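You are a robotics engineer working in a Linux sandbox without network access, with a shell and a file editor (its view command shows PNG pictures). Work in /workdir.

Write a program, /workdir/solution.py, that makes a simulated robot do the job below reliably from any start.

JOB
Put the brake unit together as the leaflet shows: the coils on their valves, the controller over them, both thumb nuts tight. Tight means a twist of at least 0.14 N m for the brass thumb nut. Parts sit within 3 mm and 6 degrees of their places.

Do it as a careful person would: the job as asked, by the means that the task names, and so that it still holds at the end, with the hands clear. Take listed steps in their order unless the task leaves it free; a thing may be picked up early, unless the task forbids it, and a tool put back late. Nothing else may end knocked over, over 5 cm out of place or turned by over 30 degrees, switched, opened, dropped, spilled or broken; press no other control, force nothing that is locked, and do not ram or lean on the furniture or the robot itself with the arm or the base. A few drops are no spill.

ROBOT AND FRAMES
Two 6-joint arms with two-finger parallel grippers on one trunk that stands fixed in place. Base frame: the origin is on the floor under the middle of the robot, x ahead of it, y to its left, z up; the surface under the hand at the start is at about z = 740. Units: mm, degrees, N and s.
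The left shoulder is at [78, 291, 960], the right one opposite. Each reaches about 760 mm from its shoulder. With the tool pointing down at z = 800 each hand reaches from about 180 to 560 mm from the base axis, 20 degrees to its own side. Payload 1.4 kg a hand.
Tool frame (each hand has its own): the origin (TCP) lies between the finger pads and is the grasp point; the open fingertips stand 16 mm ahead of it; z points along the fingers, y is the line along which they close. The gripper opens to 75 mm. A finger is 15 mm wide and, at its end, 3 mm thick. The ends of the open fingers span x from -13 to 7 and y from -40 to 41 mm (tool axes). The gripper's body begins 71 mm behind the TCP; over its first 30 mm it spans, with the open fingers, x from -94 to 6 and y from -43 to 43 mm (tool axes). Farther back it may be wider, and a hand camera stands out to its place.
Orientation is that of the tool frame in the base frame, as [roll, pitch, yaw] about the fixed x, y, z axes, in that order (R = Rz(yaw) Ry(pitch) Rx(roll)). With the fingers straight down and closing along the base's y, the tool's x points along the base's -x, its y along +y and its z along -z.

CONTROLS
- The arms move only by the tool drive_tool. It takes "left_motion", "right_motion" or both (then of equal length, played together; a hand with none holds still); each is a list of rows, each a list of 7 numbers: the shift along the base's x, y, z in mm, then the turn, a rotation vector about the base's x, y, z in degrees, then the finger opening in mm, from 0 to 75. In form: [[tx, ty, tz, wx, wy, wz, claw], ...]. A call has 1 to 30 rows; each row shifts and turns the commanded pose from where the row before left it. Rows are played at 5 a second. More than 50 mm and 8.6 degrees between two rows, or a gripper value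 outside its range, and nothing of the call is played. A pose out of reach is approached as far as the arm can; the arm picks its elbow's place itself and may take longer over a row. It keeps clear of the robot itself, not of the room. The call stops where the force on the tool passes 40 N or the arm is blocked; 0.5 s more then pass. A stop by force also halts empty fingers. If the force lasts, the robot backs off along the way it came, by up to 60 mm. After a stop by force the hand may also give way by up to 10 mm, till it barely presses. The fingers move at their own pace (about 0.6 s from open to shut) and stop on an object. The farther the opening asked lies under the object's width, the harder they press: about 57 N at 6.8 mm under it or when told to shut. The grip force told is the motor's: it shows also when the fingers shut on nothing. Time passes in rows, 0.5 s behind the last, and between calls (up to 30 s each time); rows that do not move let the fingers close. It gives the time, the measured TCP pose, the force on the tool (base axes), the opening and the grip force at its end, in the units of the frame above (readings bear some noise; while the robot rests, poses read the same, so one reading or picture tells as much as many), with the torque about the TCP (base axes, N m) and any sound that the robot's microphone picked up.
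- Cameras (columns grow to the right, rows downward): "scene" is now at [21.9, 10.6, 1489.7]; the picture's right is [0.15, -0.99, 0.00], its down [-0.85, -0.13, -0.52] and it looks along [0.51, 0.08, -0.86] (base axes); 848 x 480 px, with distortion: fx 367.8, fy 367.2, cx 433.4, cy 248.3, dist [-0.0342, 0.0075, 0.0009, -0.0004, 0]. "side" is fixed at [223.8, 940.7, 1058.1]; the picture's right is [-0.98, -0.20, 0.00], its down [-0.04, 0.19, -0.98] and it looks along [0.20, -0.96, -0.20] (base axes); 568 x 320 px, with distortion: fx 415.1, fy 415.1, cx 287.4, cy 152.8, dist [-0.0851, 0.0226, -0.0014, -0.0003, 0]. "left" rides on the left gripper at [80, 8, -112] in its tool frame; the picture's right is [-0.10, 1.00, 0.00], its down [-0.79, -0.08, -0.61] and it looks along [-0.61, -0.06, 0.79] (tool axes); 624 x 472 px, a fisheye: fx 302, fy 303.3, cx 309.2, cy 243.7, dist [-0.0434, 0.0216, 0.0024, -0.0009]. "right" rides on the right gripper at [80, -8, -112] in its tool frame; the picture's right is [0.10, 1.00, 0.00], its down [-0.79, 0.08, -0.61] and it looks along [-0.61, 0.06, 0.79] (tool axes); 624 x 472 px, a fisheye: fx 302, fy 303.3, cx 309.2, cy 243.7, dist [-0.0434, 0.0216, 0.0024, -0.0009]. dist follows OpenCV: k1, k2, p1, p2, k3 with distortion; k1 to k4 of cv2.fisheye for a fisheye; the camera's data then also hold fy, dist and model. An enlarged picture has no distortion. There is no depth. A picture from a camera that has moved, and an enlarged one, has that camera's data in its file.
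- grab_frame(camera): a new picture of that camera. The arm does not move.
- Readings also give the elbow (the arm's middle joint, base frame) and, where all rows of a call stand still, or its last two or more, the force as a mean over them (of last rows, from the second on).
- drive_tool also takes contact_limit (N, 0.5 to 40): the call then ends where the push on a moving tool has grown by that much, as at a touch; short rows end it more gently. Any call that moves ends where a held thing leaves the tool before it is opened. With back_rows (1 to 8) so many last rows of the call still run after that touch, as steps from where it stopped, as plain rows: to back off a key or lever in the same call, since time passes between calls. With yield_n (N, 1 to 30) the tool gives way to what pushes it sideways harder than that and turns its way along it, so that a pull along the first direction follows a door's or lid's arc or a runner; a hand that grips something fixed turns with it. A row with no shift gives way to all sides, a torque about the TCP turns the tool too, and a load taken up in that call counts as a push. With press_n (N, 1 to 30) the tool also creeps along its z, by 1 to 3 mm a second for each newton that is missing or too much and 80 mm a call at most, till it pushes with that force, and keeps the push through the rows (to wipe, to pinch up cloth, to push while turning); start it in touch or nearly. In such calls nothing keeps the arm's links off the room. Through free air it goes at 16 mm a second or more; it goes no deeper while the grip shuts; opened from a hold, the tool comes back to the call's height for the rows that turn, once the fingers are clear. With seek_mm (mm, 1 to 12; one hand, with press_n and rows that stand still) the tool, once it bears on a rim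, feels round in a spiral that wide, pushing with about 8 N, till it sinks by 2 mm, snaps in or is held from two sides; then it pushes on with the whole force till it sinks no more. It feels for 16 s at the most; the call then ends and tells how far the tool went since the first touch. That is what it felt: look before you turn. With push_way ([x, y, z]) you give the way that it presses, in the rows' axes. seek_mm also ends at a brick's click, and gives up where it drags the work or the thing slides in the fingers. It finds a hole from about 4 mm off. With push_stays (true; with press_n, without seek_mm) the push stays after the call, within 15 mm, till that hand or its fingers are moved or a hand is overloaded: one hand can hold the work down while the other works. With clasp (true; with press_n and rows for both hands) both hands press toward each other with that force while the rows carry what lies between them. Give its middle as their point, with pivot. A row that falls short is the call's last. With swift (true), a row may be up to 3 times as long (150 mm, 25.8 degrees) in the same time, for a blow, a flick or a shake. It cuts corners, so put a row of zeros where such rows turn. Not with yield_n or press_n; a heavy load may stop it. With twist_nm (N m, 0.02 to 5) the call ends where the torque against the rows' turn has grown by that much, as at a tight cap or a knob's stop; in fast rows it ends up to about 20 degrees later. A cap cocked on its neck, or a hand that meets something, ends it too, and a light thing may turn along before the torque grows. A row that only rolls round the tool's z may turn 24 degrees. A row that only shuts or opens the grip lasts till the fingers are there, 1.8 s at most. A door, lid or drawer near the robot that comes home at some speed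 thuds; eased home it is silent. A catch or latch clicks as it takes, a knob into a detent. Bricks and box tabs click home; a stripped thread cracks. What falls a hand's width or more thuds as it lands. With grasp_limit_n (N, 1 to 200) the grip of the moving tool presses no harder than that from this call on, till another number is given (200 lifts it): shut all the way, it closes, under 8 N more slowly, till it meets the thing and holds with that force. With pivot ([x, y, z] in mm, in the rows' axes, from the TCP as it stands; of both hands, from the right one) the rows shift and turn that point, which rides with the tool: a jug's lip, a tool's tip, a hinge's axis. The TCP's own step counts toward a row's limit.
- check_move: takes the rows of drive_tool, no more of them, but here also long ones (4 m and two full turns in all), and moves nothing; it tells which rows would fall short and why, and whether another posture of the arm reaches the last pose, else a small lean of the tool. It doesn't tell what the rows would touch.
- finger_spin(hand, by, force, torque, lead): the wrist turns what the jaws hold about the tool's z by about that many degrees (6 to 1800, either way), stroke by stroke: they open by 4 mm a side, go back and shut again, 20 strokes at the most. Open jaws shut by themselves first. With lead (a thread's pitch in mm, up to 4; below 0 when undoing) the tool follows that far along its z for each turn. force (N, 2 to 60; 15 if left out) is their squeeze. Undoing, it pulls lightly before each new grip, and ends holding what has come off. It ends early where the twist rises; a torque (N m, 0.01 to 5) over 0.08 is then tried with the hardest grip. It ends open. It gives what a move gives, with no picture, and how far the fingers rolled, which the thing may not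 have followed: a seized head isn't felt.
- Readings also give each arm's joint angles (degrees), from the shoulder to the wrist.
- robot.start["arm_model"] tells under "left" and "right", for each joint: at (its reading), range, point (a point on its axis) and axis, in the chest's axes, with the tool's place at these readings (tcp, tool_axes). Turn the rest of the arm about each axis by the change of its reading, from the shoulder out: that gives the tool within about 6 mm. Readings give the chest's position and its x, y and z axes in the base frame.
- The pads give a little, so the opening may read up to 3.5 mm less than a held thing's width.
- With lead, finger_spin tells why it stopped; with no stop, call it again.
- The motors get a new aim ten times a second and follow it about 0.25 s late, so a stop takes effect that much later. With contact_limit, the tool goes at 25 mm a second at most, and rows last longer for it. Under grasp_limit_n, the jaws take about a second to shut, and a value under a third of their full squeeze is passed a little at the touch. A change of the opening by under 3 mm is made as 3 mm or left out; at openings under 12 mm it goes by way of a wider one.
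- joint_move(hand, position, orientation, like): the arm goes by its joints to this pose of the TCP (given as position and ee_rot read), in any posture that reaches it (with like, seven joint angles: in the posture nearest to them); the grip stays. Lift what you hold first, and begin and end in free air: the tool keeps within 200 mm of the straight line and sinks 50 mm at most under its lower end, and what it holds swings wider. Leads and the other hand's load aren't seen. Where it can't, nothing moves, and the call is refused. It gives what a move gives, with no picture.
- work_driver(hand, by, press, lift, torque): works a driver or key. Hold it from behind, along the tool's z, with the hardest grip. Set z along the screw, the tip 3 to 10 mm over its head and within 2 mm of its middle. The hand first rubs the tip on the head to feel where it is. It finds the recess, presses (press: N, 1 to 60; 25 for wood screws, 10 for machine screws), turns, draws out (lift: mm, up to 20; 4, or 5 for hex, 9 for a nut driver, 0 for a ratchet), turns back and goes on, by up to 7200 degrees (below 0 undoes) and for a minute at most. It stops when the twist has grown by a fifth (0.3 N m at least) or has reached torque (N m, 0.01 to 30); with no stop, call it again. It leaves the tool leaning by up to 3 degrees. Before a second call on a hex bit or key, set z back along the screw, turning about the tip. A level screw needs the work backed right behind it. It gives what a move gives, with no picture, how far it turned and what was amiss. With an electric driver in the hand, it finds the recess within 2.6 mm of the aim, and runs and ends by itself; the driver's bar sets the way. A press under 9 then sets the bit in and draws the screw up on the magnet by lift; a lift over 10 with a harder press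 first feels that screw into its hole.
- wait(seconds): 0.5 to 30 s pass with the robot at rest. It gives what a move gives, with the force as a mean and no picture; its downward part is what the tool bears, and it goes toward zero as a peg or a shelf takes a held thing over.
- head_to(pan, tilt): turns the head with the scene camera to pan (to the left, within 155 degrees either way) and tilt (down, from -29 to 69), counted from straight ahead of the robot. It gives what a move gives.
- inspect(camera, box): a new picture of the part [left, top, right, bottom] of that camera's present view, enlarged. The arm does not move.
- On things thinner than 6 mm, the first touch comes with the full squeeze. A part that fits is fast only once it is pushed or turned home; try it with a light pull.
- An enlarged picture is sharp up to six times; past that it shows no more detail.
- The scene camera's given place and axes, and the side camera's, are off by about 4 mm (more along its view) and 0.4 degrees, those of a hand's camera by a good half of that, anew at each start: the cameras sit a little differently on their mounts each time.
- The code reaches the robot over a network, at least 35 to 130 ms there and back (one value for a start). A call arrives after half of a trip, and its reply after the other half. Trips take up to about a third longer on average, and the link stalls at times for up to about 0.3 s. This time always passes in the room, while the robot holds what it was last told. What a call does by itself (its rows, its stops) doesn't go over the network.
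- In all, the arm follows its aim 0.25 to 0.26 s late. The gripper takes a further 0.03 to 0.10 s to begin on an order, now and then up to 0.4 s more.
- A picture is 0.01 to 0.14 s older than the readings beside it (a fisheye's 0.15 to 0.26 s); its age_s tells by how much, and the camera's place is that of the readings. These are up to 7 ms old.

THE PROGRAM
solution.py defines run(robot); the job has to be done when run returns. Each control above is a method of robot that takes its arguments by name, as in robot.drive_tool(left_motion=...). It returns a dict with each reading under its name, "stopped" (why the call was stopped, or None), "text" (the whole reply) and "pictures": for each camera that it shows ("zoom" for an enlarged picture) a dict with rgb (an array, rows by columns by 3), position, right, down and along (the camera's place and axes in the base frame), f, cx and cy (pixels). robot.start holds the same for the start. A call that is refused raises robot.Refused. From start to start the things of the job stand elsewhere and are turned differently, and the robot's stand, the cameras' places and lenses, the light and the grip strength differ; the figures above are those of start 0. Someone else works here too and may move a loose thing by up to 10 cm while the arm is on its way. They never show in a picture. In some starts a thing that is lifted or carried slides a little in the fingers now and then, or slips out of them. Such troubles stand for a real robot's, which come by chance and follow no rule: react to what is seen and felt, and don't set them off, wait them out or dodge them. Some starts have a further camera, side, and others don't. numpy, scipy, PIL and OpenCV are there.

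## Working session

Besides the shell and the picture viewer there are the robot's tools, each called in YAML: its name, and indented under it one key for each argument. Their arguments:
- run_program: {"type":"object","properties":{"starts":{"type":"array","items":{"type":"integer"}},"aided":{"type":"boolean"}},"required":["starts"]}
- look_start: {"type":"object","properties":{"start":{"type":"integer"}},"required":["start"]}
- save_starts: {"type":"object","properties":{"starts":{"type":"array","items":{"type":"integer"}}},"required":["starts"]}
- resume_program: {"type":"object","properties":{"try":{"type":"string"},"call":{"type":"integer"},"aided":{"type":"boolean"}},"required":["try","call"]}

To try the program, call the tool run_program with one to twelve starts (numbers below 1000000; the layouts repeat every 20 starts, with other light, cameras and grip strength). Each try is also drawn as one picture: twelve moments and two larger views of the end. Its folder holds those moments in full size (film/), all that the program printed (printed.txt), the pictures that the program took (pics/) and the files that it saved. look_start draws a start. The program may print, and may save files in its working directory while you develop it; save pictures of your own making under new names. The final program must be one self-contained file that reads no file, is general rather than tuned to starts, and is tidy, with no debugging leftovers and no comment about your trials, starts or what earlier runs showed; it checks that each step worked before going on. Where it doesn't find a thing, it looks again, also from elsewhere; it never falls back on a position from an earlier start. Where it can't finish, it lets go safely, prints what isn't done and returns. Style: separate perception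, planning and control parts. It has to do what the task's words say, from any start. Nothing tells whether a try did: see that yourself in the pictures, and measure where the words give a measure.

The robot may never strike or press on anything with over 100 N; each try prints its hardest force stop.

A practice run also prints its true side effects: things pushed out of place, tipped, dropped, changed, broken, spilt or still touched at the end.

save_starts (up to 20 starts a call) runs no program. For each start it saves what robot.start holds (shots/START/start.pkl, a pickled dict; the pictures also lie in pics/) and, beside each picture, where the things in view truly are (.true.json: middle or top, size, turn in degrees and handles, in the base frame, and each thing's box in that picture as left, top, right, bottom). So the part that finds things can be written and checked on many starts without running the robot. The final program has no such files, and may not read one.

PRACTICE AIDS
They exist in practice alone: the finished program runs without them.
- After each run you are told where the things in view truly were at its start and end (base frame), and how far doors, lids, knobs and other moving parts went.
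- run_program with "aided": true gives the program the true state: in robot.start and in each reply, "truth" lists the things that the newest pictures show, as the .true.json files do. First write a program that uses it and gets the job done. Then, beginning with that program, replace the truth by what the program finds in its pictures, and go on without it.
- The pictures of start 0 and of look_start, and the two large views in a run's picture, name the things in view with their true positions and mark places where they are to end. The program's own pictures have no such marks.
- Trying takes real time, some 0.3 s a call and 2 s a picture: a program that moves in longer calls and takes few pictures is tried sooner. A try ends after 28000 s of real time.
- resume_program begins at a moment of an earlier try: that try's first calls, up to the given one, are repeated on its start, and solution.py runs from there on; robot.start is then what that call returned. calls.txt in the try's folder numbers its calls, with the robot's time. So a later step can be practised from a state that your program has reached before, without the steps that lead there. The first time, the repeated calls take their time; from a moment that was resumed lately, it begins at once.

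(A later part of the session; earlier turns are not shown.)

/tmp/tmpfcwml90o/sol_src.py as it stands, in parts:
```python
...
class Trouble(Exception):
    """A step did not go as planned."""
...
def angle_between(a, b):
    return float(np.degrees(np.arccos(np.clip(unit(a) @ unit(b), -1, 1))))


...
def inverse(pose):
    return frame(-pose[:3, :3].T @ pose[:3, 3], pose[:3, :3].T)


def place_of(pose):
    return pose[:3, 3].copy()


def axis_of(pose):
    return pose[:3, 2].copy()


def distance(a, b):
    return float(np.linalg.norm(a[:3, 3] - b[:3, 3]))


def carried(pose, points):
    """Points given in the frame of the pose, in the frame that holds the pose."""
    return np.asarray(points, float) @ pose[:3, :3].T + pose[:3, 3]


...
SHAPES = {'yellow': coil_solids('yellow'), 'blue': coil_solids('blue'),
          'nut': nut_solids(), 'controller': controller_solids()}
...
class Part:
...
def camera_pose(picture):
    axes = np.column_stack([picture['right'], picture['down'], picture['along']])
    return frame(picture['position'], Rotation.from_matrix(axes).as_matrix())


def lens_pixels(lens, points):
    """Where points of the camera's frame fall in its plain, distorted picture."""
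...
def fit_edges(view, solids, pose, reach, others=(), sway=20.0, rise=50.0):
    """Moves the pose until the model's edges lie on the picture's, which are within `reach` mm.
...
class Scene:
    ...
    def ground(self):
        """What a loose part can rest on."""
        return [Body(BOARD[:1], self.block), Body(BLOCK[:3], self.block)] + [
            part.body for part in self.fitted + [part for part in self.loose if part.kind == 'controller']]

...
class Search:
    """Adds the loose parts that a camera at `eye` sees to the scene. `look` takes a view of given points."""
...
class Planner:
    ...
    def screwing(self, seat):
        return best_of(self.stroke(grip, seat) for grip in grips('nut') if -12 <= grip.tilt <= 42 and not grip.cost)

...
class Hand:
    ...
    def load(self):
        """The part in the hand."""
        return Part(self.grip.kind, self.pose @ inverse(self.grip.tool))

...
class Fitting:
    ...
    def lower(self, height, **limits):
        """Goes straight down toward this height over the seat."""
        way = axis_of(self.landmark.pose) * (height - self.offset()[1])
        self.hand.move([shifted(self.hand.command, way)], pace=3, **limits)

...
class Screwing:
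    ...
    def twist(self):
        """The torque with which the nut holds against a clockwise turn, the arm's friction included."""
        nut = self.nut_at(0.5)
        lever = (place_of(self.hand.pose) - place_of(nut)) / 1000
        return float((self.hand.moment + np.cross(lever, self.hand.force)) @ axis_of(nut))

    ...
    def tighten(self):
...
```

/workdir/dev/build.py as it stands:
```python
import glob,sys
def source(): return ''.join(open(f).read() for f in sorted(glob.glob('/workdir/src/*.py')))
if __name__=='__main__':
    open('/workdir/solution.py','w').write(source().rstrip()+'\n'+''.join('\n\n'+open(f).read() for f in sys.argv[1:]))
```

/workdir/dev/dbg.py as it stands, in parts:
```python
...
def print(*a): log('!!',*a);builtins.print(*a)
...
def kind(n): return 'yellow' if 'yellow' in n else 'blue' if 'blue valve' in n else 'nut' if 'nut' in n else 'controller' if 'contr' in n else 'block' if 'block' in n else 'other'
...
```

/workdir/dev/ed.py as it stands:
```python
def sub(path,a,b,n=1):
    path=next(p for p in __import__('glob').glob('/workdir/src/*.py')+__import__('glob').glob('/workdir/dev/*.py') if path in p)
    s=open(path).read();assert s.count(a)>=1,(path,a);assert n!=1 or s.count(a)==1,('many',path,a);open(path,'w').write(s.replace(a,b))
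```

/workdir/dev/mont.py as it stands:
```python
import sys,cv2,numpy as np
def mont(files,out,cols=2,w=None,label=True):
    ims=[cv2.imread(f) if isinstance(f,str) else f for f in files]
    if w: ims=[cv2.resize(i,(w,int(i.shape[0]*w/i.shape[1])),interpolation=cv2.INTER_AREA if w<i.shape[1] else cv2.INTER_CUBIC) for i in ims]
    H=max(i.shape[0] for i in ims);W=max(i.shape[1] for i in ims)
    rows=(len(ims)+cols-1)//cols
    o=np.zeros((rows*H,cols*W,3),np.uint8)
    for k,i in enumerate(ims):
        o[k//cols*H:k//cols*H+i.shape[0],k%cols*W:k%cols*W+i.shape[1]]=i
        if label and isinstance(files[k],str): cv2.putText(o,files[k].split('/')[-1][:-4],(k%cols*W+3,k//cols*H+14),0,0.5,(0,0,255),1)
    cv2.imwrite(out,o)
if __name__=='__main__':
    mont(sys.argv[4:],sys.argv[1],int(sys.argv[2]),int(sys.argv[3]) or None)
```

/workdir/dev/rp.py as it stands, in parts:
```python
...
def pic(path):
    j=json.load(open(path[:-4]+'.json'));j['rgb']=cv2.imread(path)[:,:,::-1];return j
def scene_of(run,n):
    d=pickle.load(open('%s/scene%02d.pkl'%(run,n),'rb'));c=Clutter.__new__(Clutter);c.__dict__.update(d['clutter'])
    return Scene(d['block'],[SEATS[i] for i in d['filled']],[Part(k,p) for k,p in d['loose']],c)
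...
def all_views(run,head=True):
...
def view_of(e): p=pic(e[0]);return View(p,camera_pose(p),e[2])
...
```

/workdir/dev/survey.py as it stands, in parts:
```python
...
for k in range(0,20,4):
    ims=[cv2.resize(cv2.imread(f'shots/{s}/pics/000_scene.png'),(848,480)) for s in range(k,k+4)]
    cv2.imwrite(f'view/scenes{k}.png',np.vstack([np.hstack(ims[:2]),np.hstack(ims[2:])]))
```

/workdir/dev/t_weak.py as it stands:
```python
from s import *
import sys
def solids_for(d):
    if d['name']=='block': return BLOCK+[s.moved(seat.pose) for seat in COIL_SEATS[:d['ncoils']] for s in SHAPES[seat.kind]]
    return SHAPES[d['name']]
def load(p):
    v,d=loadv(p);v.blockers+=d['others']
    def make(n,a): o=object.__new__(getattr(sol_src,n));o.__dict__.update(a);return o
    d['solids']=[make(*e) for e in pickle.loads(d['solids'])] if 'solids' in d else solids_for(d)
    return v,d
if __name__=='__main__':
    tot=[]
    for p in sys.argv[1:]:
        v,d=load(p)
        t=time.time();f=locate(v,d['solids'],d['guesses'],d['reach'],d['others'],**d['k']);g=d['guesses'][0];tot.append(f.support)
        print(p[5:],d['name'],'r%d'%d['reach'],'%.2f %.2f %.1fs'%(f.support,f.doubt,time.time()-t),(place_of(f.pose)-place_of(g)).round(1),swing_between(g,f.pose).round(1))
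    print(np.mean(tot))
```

```bash
cd /workdir; grep -n 'SURVEY' runs/026_start108/log.txt | cut -c1-220; ls runs/026_start108 | grep -v '^o[0-9]\|^v[0-9]' ; ls runs/026_start108/film; ls runs/026_start108/pics | grep scene | head -20; cat dev/rp.py | head -60
```

```text
10:== SURVEY 1 c32 167s (real 176) filled [] lacking [0, 0, 0, 0] block [491.6   6.7 793.9] c[ 620 -168  779]/7 n[ 355 -157  746]/0 n[ 459 -191  753]/0 y[443 131 757]/0 y[464 265 758]/1 y[508 -99 757]/0 b[548 265 757]/0 
56:== SURVEY 2 c77 25s (real 272) filled [0] lacking [0, 0, 0, 0] block [491.6   6.7 793.9] c[ 620 -169  778]/7 n[ 355 -157  746]/0 n[ 459 -191  753]/0 y[443 131 758]/1 y[508 -99 758]/0 b[548 265 757]/0 b[511 334 750]/0 
97:== SURVEY 3 c117 19s (real 355) filled [0, 1] lacking [0, 0, 0, 0] block [491.6   6.7 793.9] c[ 620 -169  778]/7 n[ 355 -157  746]/0 n[ 460 -191  753]/0 y[443 131 758]/0 b[548 265 758]/0 b[511 334 750]/0 b[664 184 750
145:== SURVEY 4 c161 22s (real 756) filled [0, 1, 2] lacking [0, 0, 0, 0] block [491.6   6.7 793.9] c[ 620 -169  778]/7 n[ 355 -157  746]/0 n[ 460 -191  753]/0 b[548 265 758]/0 b[511 334 750]/0 b[664 184 750]/1
183:== SURVEY 5 c197 22s (real 848) filled [0, 1, 2, 3] lacking [0, 0, 0, 0] block [491.6   6.7 793.9] c[ 620 -169  778]/7 n[ 355 -157  746]/0 n[ 460 -191  753]/0 b[548 265 758]/0 b[664 184 750]/1
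222:== SURVEY 6 c234 17s (real 1208) filled [0, 1, 2, 3, 4] lacking [0, 0, 0, 0] block [491.6   6.7 793.9] c[ 620 -169  778]/7 n[ 355 -157  746]/0 n[ 460 -191  753]/0 b[664 184 750]/1
262:== SURVEY 7 c269 13s (real 1570) filled [0, 1, 2, 3, 4, 5] lacking [0, 0, 0, 0] block [491.6   6.7 793.9] c[ 620 -169  778]/7 n[ 355 -157  746]/0 n[ 459 -191  753]/0
319:== SURVEY 8 c317 9s (real 1816) filled [0, 1, 2, 3, 4, 5, 6] lacking [0, 0, 0, 0] block [491.6   6.7 793.9] n[ 355 -157  746]/0 n[ 460 -191  753]/0
369:== SURVEY 9 c359 6s (real 1865) filled [0, 1, 2, 3, 4, 5, 6, 7] lacking [0, 0, 0, 0] block [491.6   6.7 793.9] n[ 460 -191  753]/0
636:== SURVEY 10 c596 3s (real 2118) filled [0, 1, 2, 3, 4, 5, 6, 7] lacking [0, 0, 0, 0] block [491.6   6.7 793.9] n[ 460 -191  753]/0
686:== SURVEY 11 c636 2s (real 2152) filled [0, 1, 2, 3, 4, 5, 6, 7, 8] lacking [0, 0, 0, 0] block [491.6   6.7 793.9]
920:== SURVEY 12 c844 3s (real 2354) filled [0, 1, 2, 3, 4, 5, 6, 7, 8] lacking [0, 0, 0, 0] block [491.6   6.7 793.9]
calls.txt
film
film.png
log.txt
pics
printed.txt
scene01.pkl
scene02.pkl
scene03.pkl
scene04.pkl
scene05.pkl
scene06.pkl
scene07.pkl
scene08.pkl
scene09.pkl
scene10.pkl
scene11.pkl
scene12.pkl
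solution.py
00_0s.png
01_43s.png
02_78s.png
03_120s.png
04_174s.png
05_301s.png
06_469s.png
07_687s.png
08_946s.png
09_1106s.png
10_1296s.png
11_1482s.png
000_scene.json
000_scene.png
016_scene.json
016_scene.png
# helpers to replay the pictures of a run folder
from s import *
import os,re
def pic(path):
    j=json.load(open(path[:-4]+'.json'));j['rgb']=cv2.imread(path)[:,:,::-1];return j
def scene_of(run,n):
    d=pickle.load(open('%s/scene%02d.pkl'%(run,n),'rb'));c=Clutter.__new__(Clutter);c.__dict__.update(d['clutter'])
    return Scene(d['block'],[SEATS[i] for i in d['filled']],[Part(k,p) for k,p in d['loose']],c)
def first_survey(run):
    fs=sorted(glob.glob(run+'/pics/*.png'),key=lambda f:int(os.path.basename(f).split('_')[0]))
    i=[k for k,f in enumerate(fs) if f.endswith('_scene.png')][1];plain=pic(fs[i])
    class R:
        def grab_frame(s,camera): return dict(pictures={camera:plain})
    cam=Camera(R(),'scene',table_patch((-300,300)));views=[]
    for f in fs[i+1:]:
        if 'zoom' not in f: continue
        p=pic(f)
        if p['position'][2]<1300: break
        views.append(View(p,camera_pose(p),cam.gains))
    return views
def closest(views,point):
    return min((v for v in views if v.f>1500),key=lambda v:np.linalg.norm(v.pixels(point)-[v.width/2,v.height/2]))
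def all_views(run,head=True):
    fs=sorted(glob.glob(run+'/pics/*.png'),key=lambda f:int(os.path.basename(f).split('_')[0]));gains=None;out=[]
    for f in fs:
        j=json.load(open(f[:-4]+'.json'))
        if f.endswith('_scene.png') and '000_' not in f:
            plain=pic(f)
            class R:
                def grab_frame(s,camera): return dict(pictures={camera:plain})
            gains=Camera(R(),'scene',table_patch((-300,300))).gains
        if 'zoom' in f and j['position'][2]>1300: out.append((f,j,gains))
    return out
def view_of(e): p=pic(e[0]);return View(p,camera_pose(p),e[2])
def views_at(run,point,fmin=1500,near=60):
    r=[]
    for e in all_views(run):
        j=e[1];l=carried(inverse(camera_pose(j)),point);px=j['f']*l[:2]/l[2]+[j['cx'],j['cy']]
        if j['f']>fmin and np.linalg.norm(px-[424,241])<near: r.append(e)
    return r
```

```bash
cd /workdir; ls runs/026_start108/pics | awk -F_ '$1>=262 && $1<=285' | grep png; python3 - <<'E'
import json,glob
for f in sorted(glob.glob('runs/026_start108/pics/*zoom*.json')):
    n=int(f.split('/')[-1].split('_')[0])
    if 262<=n<=285:
        j=json.load(open(f));print(f,j['position'],j['f'])
E
```

```text
262_zoom.png
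263_zoom.png
264_zoom.png
265_zoom.png
266_zoom.png
267_zoom.png
269_zoom.png
273_zoom.png
275_zoom.png
281_zoom.png
283_zoom.png
284_zoom.png
runs/026_start108/pics/262_zoom.json [23.6, -0.1, 1490.9] 1921.9
runs/026_start108/pics/263_zoom.json [23.6, -0.1, 1490.9] 1926.0
runs/026_start108/pics/264_zoom.json [23.6, -0.1, 1490.9] 1926.0
runs/026_start108/pics/265_zoom.json [23.6, -0.1, 1490.9] 1919.6
runs/026_start108/pics/266_zoom.json [23.6, -0.1, 1490.9] 1912.6
runs/026_start108/pics/267_zoom.json [23.6, -0.1, 1490.9] 432.3
runs/026_start108/pics/269_zoom.json [533.6, 228.4, 855.5] 961.9
runs/026_start108/pics/273_zoom.json [537.3, 233.7, 820.5] 1695.0
runs/026_start108/pics/275_zoom.json [538.0, 235.5, 804.1] 1688.8
runs/026_start108/pics/281_zoom.json [536.7, 238.6, 833.2] 1743.7
runs/026_start108/pics/283_zoom.json [409.3, 160.1, 913.6] 1745.8
runs/026_start108/pics/284_zoom.json [409.3, 160.8, 911.7] 419.4
```

View /workdir/runs/026_start108/pics/263_zoom.png

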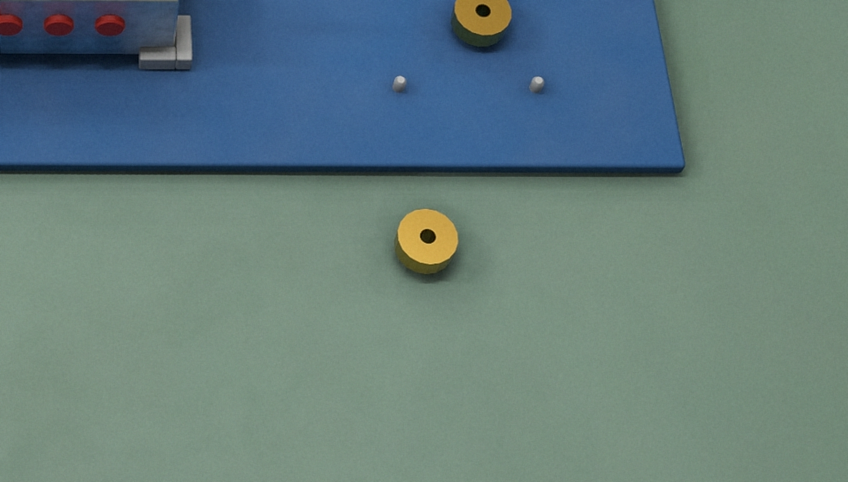

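```bash
cd /workdir; ls runs/026_start108/pics | awk -F_ '$1>=255 && $1<=262' | grep png; python3 dev/mont.py view/c108.jpg 2 848 runs/026_start108/pics/261_zoom.png runs/026_start108/pics/260_zoom.png
```

```text
260_zoom.png
261_zoom.png
262_zoom.png
```

View /workdir/view/c108.jpg

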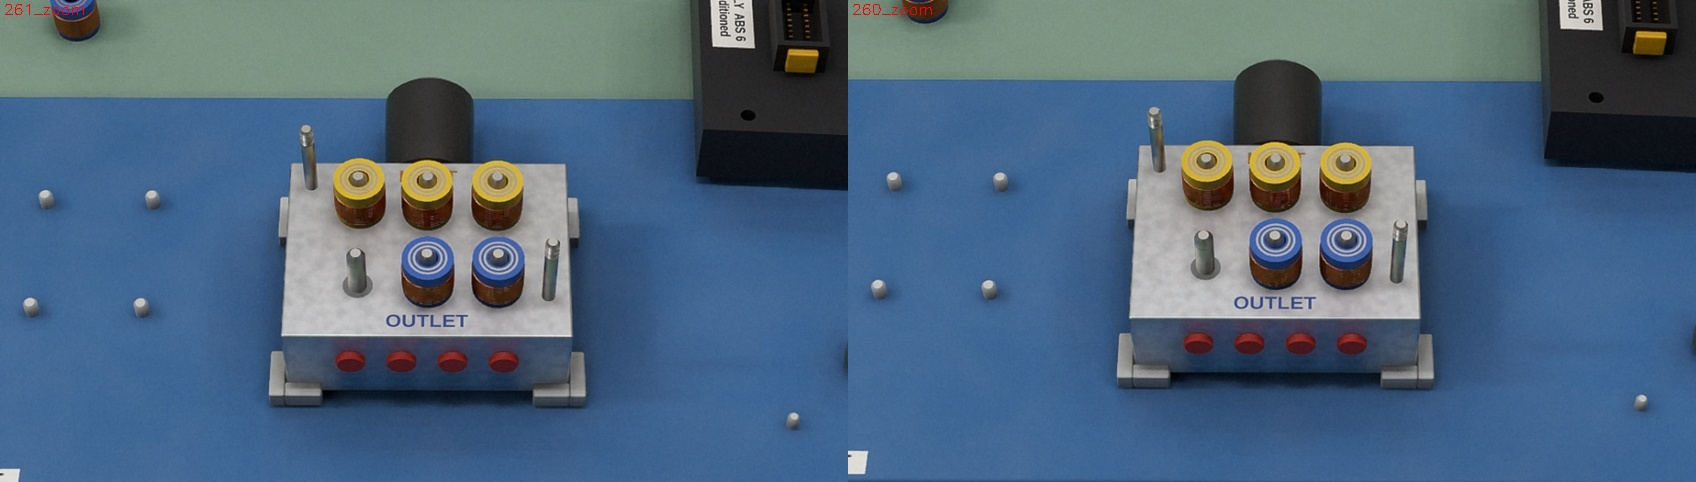

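```bash
cd /workdir; ls shots; ls shots/0 shots/0/pics; ls runs | tr '\n' ' '
```

```text
0
1
10
11
12
13
14
15
16
17
18
19
2
3
4
5
6
7
8
9
shots/0:
pics
start.pkl

shots/0/pics:
000_left.json
000_left.png
000_left.true.json
000_right.json
000_right.png
000_right.true.json
000_scene.json
000_scene.png
000_scene.true.json
000_side.json
000_side.png
000_side.true.json
002_start1 003_start7 004_start7 005_start21 005_start22 005_start26 005_start30 005_start32 005_start34 005_start35 005_start37 006_start22 006_start34 006_start37 007_start7 008_start7 009_start40 010_start40 011_start40 012_start40 013_start40 014_start40 015_start40 016_start40 017_start41 017_start42 017_start43 017_start44 017_start45 017_start46 017_start47 017_start48 017_start49 017_start50 018_start60 019_start61 019_start62 019_start66 019_start67 020_start61 021_start63 021_start64 021_start65 021_start68 021_start69 021_start70 021_start71 021_start72 022_start73 022_start74 022_start75 022_start76 022_start77 022_start78 022_start79 022_start89 023_start109 023_start93 023_start94 023_start95 023_start96 023_start97 023_start98 023_start99 024_start105 024_start117 025_start113 025_start129 026_start100 026_start101 026_start102 026_start103 026_start104 026_start106 026_start107 026_start108 026_start110 026_start111 026_start112 026_start114 
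```

```bash
cd /workdir; cat > dev/leaf.py <<'E'
from s import *
import os
from rp import pic
tiles=[]
for s in range(20):
    t=json.load(open(f'shots/{s}/pics/000_scene.true.json'))
    items=t if isinstance(t,list) else t.get('things',t)
    L=[i for i in items if 'leaflet' in json.dumps(i).lower()]
    im=cv2.imread(f'shots/{s}/pics/000_scene.png')
    if not L: print(s,'none');continue
    b=[v for k,v in L[0].items() if 'box' in k][0]
    c=im[max(0,int(b[1])-3):int(b[3])+3,max(0,int(b[0])-3):int(b[2])+3]
    c=cv2.resize(c,(480,300),interpolation=cv2.INTER_CUBIC);cv2.putText(c,str(s),(4,20),0,0.7,(0,0,255),2);tiles.append(c)
while len(tiles)%4: tiles.append(tiles[0]*0)
cv2.imwrite('view/leaf.jpg',np.vstack([np.hstack(tiles[i:i+4]) for i in range(0,len(tiles),4)]))
E
python3 dev/leaf.py
```

```text
0 none
1 none
2 none
3 none
4 none
5 none
6 none
7 none
8 none
9 none
10 none
11 none
12 none
13 none
14 none
15 none
16 none
17 none
18 none
19 noneTraceback (most recent call last):
  File "/workdir/dev/leaf.py", line 15, in <module>
    cv2.imwrite('view/leaf.jpg',np.vstack([np.hstack(tiles[i:i+4]) for i in range(0,len(tiles),4)]))
                                ~~~~~~~~~^^^^^^^^^^^^^^^^^^^^^^^^^^^^^^^^^^^^^^^^^^^^^^^^^^^^^^^^^^
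    return _nx.concatenate(arrs, 0, dtype=dtype, casting=casting)
           ~~~~~~~~~~~~~~~^^^^^^^^^^^^^^^^^^^^^^^^^^^^^^^^^^^^^^^
ValueError: need at least one array to concatenate
```

View /workdir/view/leaf.jpg

```text
The path /workdir/view/leaf.jpg does not exist. Please provide a valid path.
```

```bash
cd /workdir; python3 -c "
import json
t=json.load(open('shots/0/pics/000_scene.true.json'))
print(json.dumps(t)[:2500])"
```

```text
{"time_s": 0.0, "things": [{"name": "yellow valve coil", "centre": [650.0, 178.0, 751.0], "size": [23.0, 23.0, 22.0], "yaw": 103.0, "tilt": 0, "foot_top_z": [740.0, 762.0], "box": [401, 175, 410, 188]}, {"name": "yellow valve coil", "centre": [553.0, 387.0, 751.0], "size": [23.0, 23.0, 22.0], "yaw": -135.0, "tilt": 0, "foot_top_z": [740.0, 762.0], "box": [313, 195, 324, 207]}, {"name": "yellow valve coil", "centre": [382.0, 211.0, 751.0], "size": [23.0, 23.0, 22.0], "yaw": -4.0, "tilt": 0, "foot_top_z": [740.0, 762.0], "box": [364, 261, 375, 274]}, {"name": "blue valve coil", "centre": [367.0, 154.0, 751.0], "size": [23.0, 23.0, 22.0], "yaw": -25.0, "tilt": 0, "foot_top_z": [740.0, 762.0], "box": [387, 271, 398, 284]}, {"name": "blue valve coil", "centre": [510.0, 255.0, 759.0], "size": [23.0, 23.0, 22.0], "yaw": -178.0, "tilt": 0, "foot_top_z": [748.0, 770.0]}, {"name": "blue valve coil", "centre": [450.0, 309.0, 759.0], "size": [23.0, 23.0, 22.0], "yaw": 15.0, "tilt": 0, "foot_top_z": [748.0, 770.0]}, {"name": "brake controller", "centre": [591.0, -102.0, 772.0], "size": [124.0, 92.0, 49.0], "yaw": 142.0, "tilt": 0, "foot_top_z": [748.0, 797.0], "box": [480, 182, 531, 237]}, {"name": "brass thumb nut", "centre": [428.0, -208.0, 755.0], "size": [26.0, 26.0, 14.0], "yaw": 53.0, "tilt": 0, "foot_top_z": [748.0, 762.0], "box": [549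, 267, 557, 280]}, {"name": "brass thumb nut", "centre": [322.0, -124.0, 747.0], "size": [26.0, 26.0, 14.0], "yaw": 28.0, "tilt": 0, "foot_top_z": [740.0, 754.0], "box": [510, 307, 522, 320]}, {"name": "brake valve block", "centre": [522.0, 60.0, 791.0], "size": [124.0, 154.0, 87.0], "yaw": -90.0, "tilt": 0, "foot_top_z": [748.0, 835.0], "box": [412, 194, 471, 254]}, {"name": "short blue kit board", "centre": [505.0, 60.0, 748.0], "size": [560.0, 220.0, 17.0], "yaw": -90.0, "tilt": 0, "foot_top_z": [740.0, 757.0], "box": [327, 194, 557, 289]}]}
```

```bash
cd /workdir; cat > dev/leaf.py <<'E'
from s import *
from rp import pic
tiles=[]
for s in range(20):
    t=json.load(open(f'shots/{s}/pics/000_scene.true.json'))['things']
    p=pic(f'shots/{s}/pics/000_scene.png')
    ys=[i['centre'][1] for i in t if 'block' in i['name']] or [0]
    pts=np.array([(x,ys[0]+y,z) for x,z in ((690,740),(860,1010)) for y in (-330,330)],float)
    px=lens_pixels(p,carried(inverse(camera_pose(p)),pts));lo=px.min(0).clip(0).astype(int);hi=px.max(0).astype(int)
    c=p['rgb'][lo[1]:hi[1],lo[0]:hi[0],::-1]
    c=cv2.resize(np.ascontiguousarray(c),(500,260),interpolation=cv2.INTER_CUBIC);cv2.putText(c,str(s),(4,20),0,0.7,(0,0,255),2);tiles.append(c)
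cv2.imwrite('view/leaf.jpg',np.vstack([np.hstack(tiles[i:i+4]) for i in range(0,len(tiles),4)]))
E
python3 dev/leaf.py
```

```text
(no output)
```

View /workdir/view/leaf.jpg

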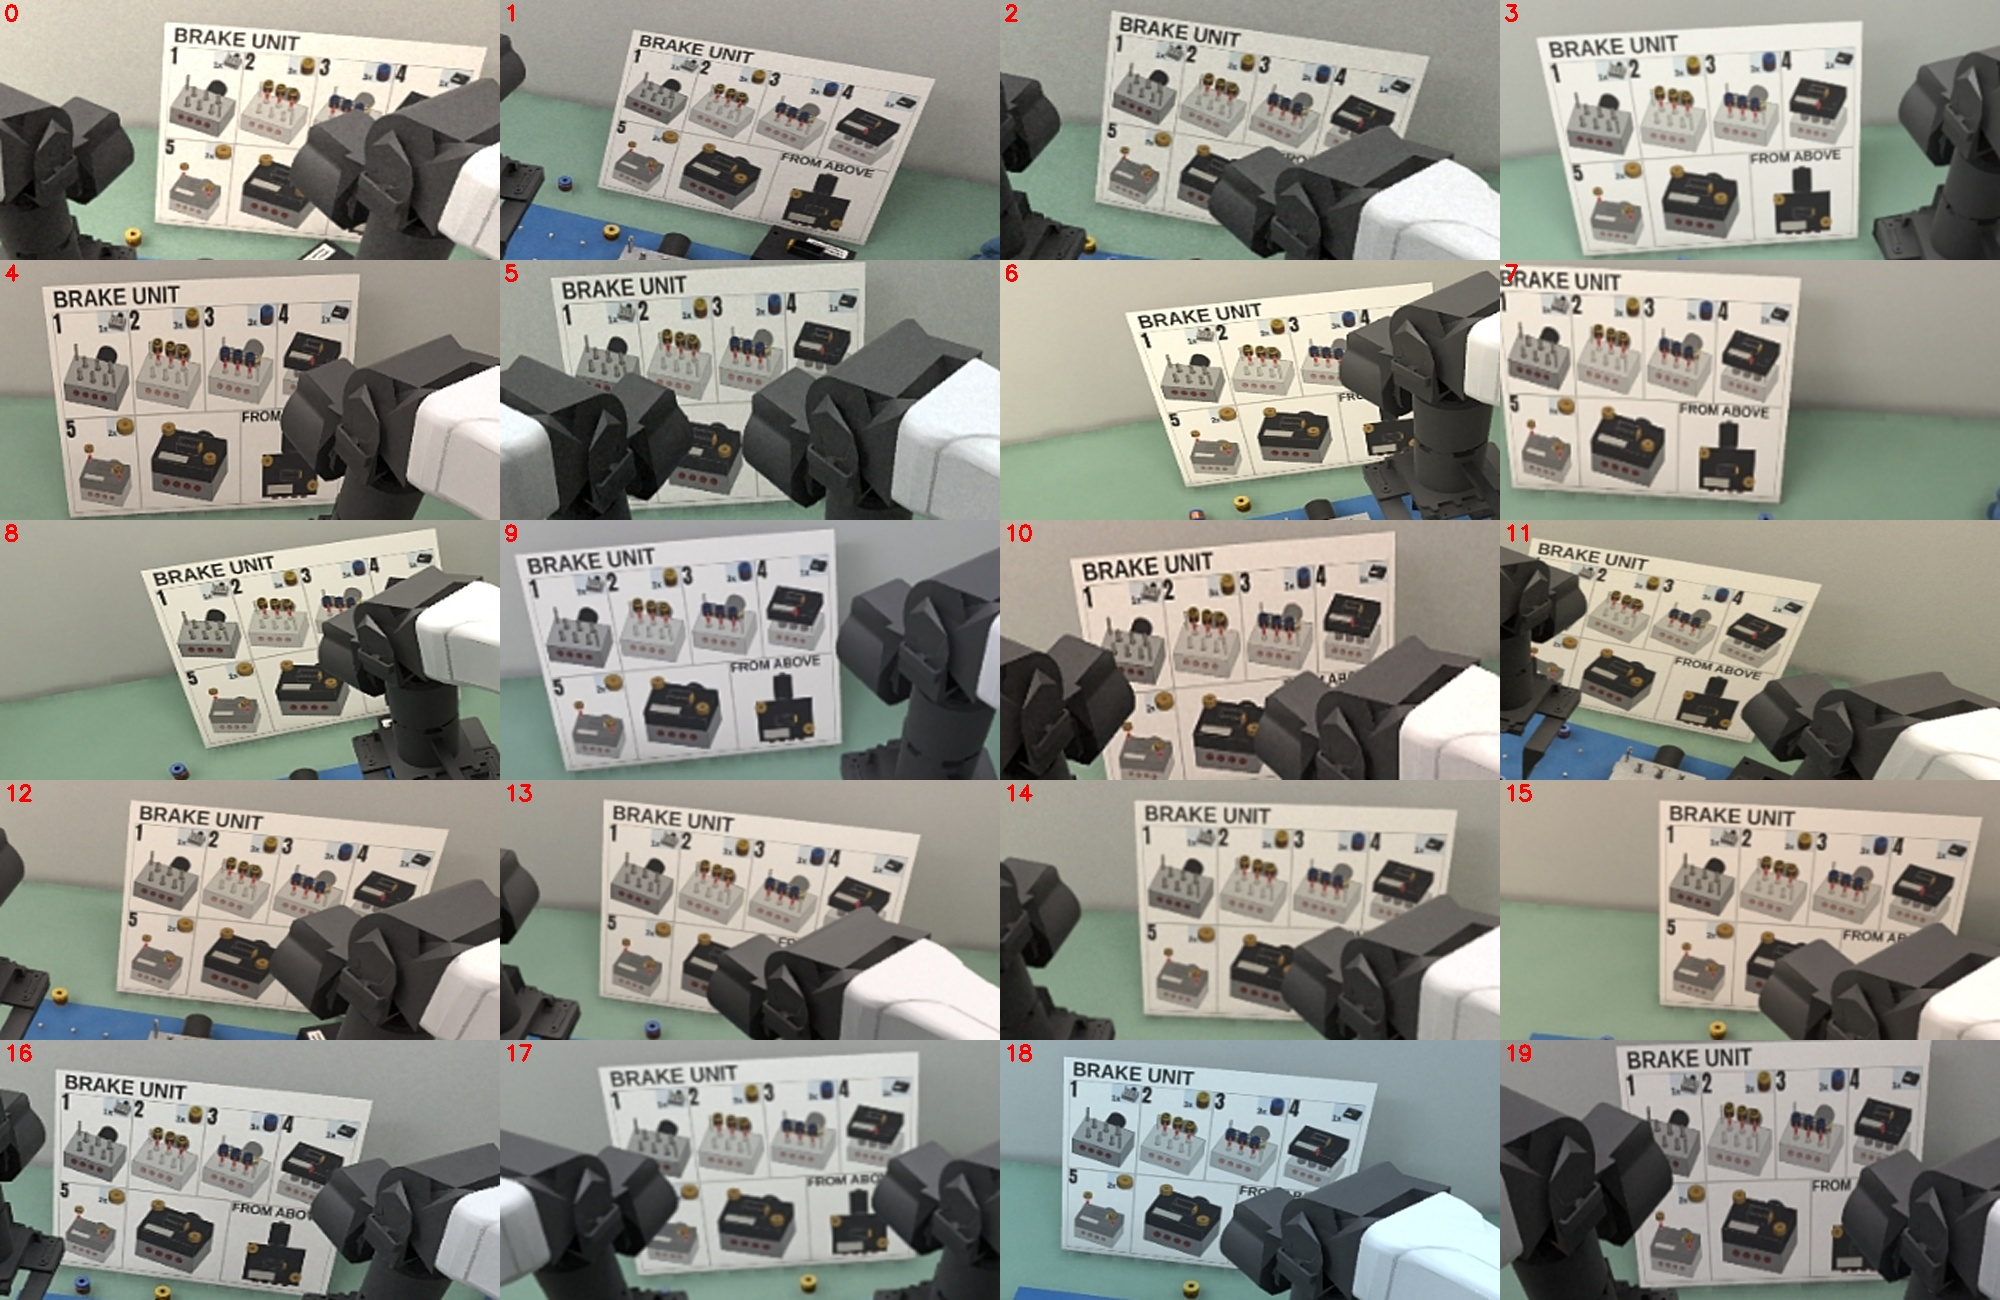

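```bash
cd /workdir; cat > dev/t_conf.py <<'E'
# replays Search.confirm on the head pictures of finished runs: chain of refits from the first survey's pose
from s import *
from rp import *
import sys
def old(view,part,ground):
    return fit_edges(view,SHAPES[part.kind],part.pose,3,ground,rise=0.5)
def new(view,part,ground):
    return max((fit_edges(view,SHAPES[part.kind],part.pose,span,ground,rise=0.5) for span in (1,3)),key=attrgetter('weight'))
for run in sys.argv[1:]:
    sc=scene_of(run,1);av=all_views(run);print(run)
    for part in sc.loose:
        vs=[]
        for e in av:
            j=e[1];l=carried(inverse(camera_pose(j)),place_of(part.pose));px=j['f']*l[:2]/l[2]+[j['cx'],j['cy']]
            if j['f']>1000 and np.linalg.norm(px-[424,241])<25: vs.append(e)
        out=[]
        for fn in (old,new):
            p=part;r=[]
            for e in vs[1:9]:
                f=fn(view_of(e),p,sc.ground[:2])
                if f.support>0.62 and f.colour>0.8 and distance(f.pose,p.pose)<4:
                    p=Part(p.kind,f.pose);r.append('%.0f/%.2f'%(angle_between(axis_of(p.pose),axis_of(part.pose)),f.support))
                else: r.append('x')
            out.append(' '.join(r))
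        if out[0]!=out[1]: print(' ',part.kind[0],place_of(part.pose).round(),'\n     old',out[0],'\n     new',out[1])
E
time python3 dev/t_conf.py runs/026_start106 runs/026_start107 runs/026_start110 2>&1 | cut -c1-140
```

```text
runs/026_start106
  n [ 393. -222.  746.] 
     old 0/0.92 20/0.75 20/0.75 20/0.75 20/0.75 20/0.76 20/0.75 20/0.77 
     new 0/0.92 0/0.92 0/0.93 0/0.93 0/0.93 0/0.93 0/0.92 0/0.93
  y [655.  22. 749.] 
     old 0/0.83 0/0.83 
     new 0/0.83 0/0.84
runs/026_start107
  n [ 379. -147.  752.] 
     old 13/0.88 13/0.88 13/0.88 13/0.88 13/0.89 13/0.88 13/0.88 13/0.89 
     new 0/0.91 0/0.92 0/0.92 0/0.92 0/0.92 0/0.92 0/0.92 0/0.92
  y [565. 207. 762.] 
     old 0/0.85 
     new 0/0.86
  b [319.  81. 755.] 
     old 0/0.86 0/0.86 0/0.87 0/0.87 x 
     new 0/0.86 0/0.87 0/0.87 0/0.87 x
runs/026_start110
  n [ 396. -175.  753.] 
     old 13/0.88 14/0.90 14/0.90 14/0.90 14/0.90 14/0.90 14/0.90 x 
     new 1/0.90 1/0.90 0/0.89 0/0.89 0/0.90 1/0.90 0/0.90 x
  b [583. 192. 763.] 
     old 0/0.79 0/0.79 0/0.78 0/0.79 x 
     new 0/0.79 0/0.79 0/0.79 0/0.79 x
  y [623. 118. 763.] 
     old 0/0.75 
     new 0/0.76
real	1m12.997s
user	1m8.189s
sys	0m4.665s
```

```bash
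cd /workdir/dev; python3 - <<'E'
from ed import sub
sub('45_survey',"""        fit = fit_edges(view, SHAPES[part.kind], part.pose, 3, self.scene.ground, rise=0.5)
        if fit.support > 0.62""","""        fits = [fit_edges(view, SHAPES[part.kind], part.pose, span, self.scene.ground, rise=0.5) for span in (1, 3)]
        fit = max(fits, key=attrgetter('weight'))
        if fit.support > 0.62""")
sub('80_skills',"""    def tighten(self):
        friction""","""    def tighten(self):
        \"\"\"Feels the arm's friction in an empty stroke, and turns until the twist is well over it. Returns the twist.\"\"\"
        friction""")
sub('80_skills',"""            raise Trouble('the nut is stuck above the controller')
""","""            raise Trouble('the nut is stuck above the controller')
        return twists[-1]
""")
sub('80_skills',"""    screwing.tighten()
    hand.withdraw""","""    print(f'A thumb nut is tight, at a twist of {screwing.tighten():.2f} N m.')
    hand.withdraw""")
E
cd ..; cat dev/t_smoke.py | head -40; grep -n "tighten" dev/dbg.py; python3 dev/lint.py
```

```text
import os,sys;os.makedirs('/tmp/smoke',exist_ok=True)
from t_weak import *
v,d=load('runs/023_start97/v313.pkl');os.chdir('/tmp/smoke');sys.path.insert(0,'/workdir')
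import solution as S
h=S.Hand.__new__(S.Hand);h.pose=v.pose;h.mount=np.eye(4);h.side='left'
v=S.View(dict(rgb=v.rgb,f=v.f,cx=v.centre[0],cy=v.centre[1]),v.pose,[1,1,1]);h.view=lambda *a:v
p=S.Part('nut',d['guesses'][0]);print(h.find(p.body,28,rivals=p.twins(S.HEAD_CAMERA)).pose[:3,3]);print(open('log.txt').read())
unused ['run']
unused local edges {'eye'}
1993 lines
```

```bash
cd /workdir/dev; python3 - <<'E'
from ed import sub
sub('80_skills',"""    print(f'A thumb nut is tight, at a twist of {screwing.tighten():.2f} N m.')
""","""    twist = screwing.tighten()
    print(f'A thumb nut is tight, at a twist of {twist:.2f} N m.')
""")
sub('80_skills',"Feels the arm's friction in an empty stroke, and turns until the twist is well over it. Returns the twist.","Feels the arm's friction in an empty stroke, then turns the nut tight. Returns the twist reached.")
E
cd ..; python3 dev/build.py; python3 dev/lint.py; awk 'length>120{print FILENAME":"FNR}' solution.py; wc -l solution.py; grep -n -i "open(\|pickle\|imwrite\|imread\|import \|trial\|start [0-9]\|debug\|todo" solution.py; python3 -c "import solution; print('imports')"; python3 dev/t_survey.py 2>&1 | tail -12 | cut -c1-170
```

```text
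unused ['run']
unused local edges {'eye'}
1994 lines
1993 solution.py
9:from contextlib import suppress
10:from dataclasses import dataclass, replace
11:from functools import cached_property, lru_cache, partial
12:from itertools import islice, product
13:from operator import attrgetter
15:import cv2
16:import numpy as np
17:from scipy.spatial import ConvexHull
18:from scipy.spatial.transform import Rotation
imports
     blue [326.0, 76.0, 751.0] [ 0.93 -4.74 10.56] tilt 0/0 -90/145
48 40s 19 pics; block [489.91   8.12 786.89] 0.1 filled 0 lacking [0, 0, 0, 0]
     controller [625.0, -165.0, 772.0] [-5.51 -1.83 -6.98] tilt 7/6 -183/177
     yellow [446.0, 134.0, 759.0] [-4.89 -2.02 -8.04] tilt 0/0 -90/41
     nut [464.0, -188.0, 755.0] [-3.8  -2.54 -8.1 ] tilt 0/0 -211/-118
     yellow [512.0, -96.0, 759.0] [-4.2  -2.29 -8.  ] tilt 1/0 -90/104
     yellow [466.0, 268.0, 759.0] [-5.4  -2.28 -8.05] tilt 0/0 -90/140
     blue [550.0, 269.0, 759.0] [-5.44 -2.25 -8.04] tilt 0/0 -90/70
     blue [667.0, 189.0, 751.0] [-6.69 -2.49 -7.02] tilt 0/0 -90/-168
     blue [513.0, 338.0, 751.0] [-6.49 -3.27 -7.05] tilt 0/0 -90/71
49 16s 17 pics; block [-0.24  5.81  3.86] -0.1 filled 0 lacking [0, 0, 0, 0]
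50 16s 17 pics; block [ 0.64 -1.68  7.79] 0.3 filled 0 lacking [0, 0, 0, 0]
```

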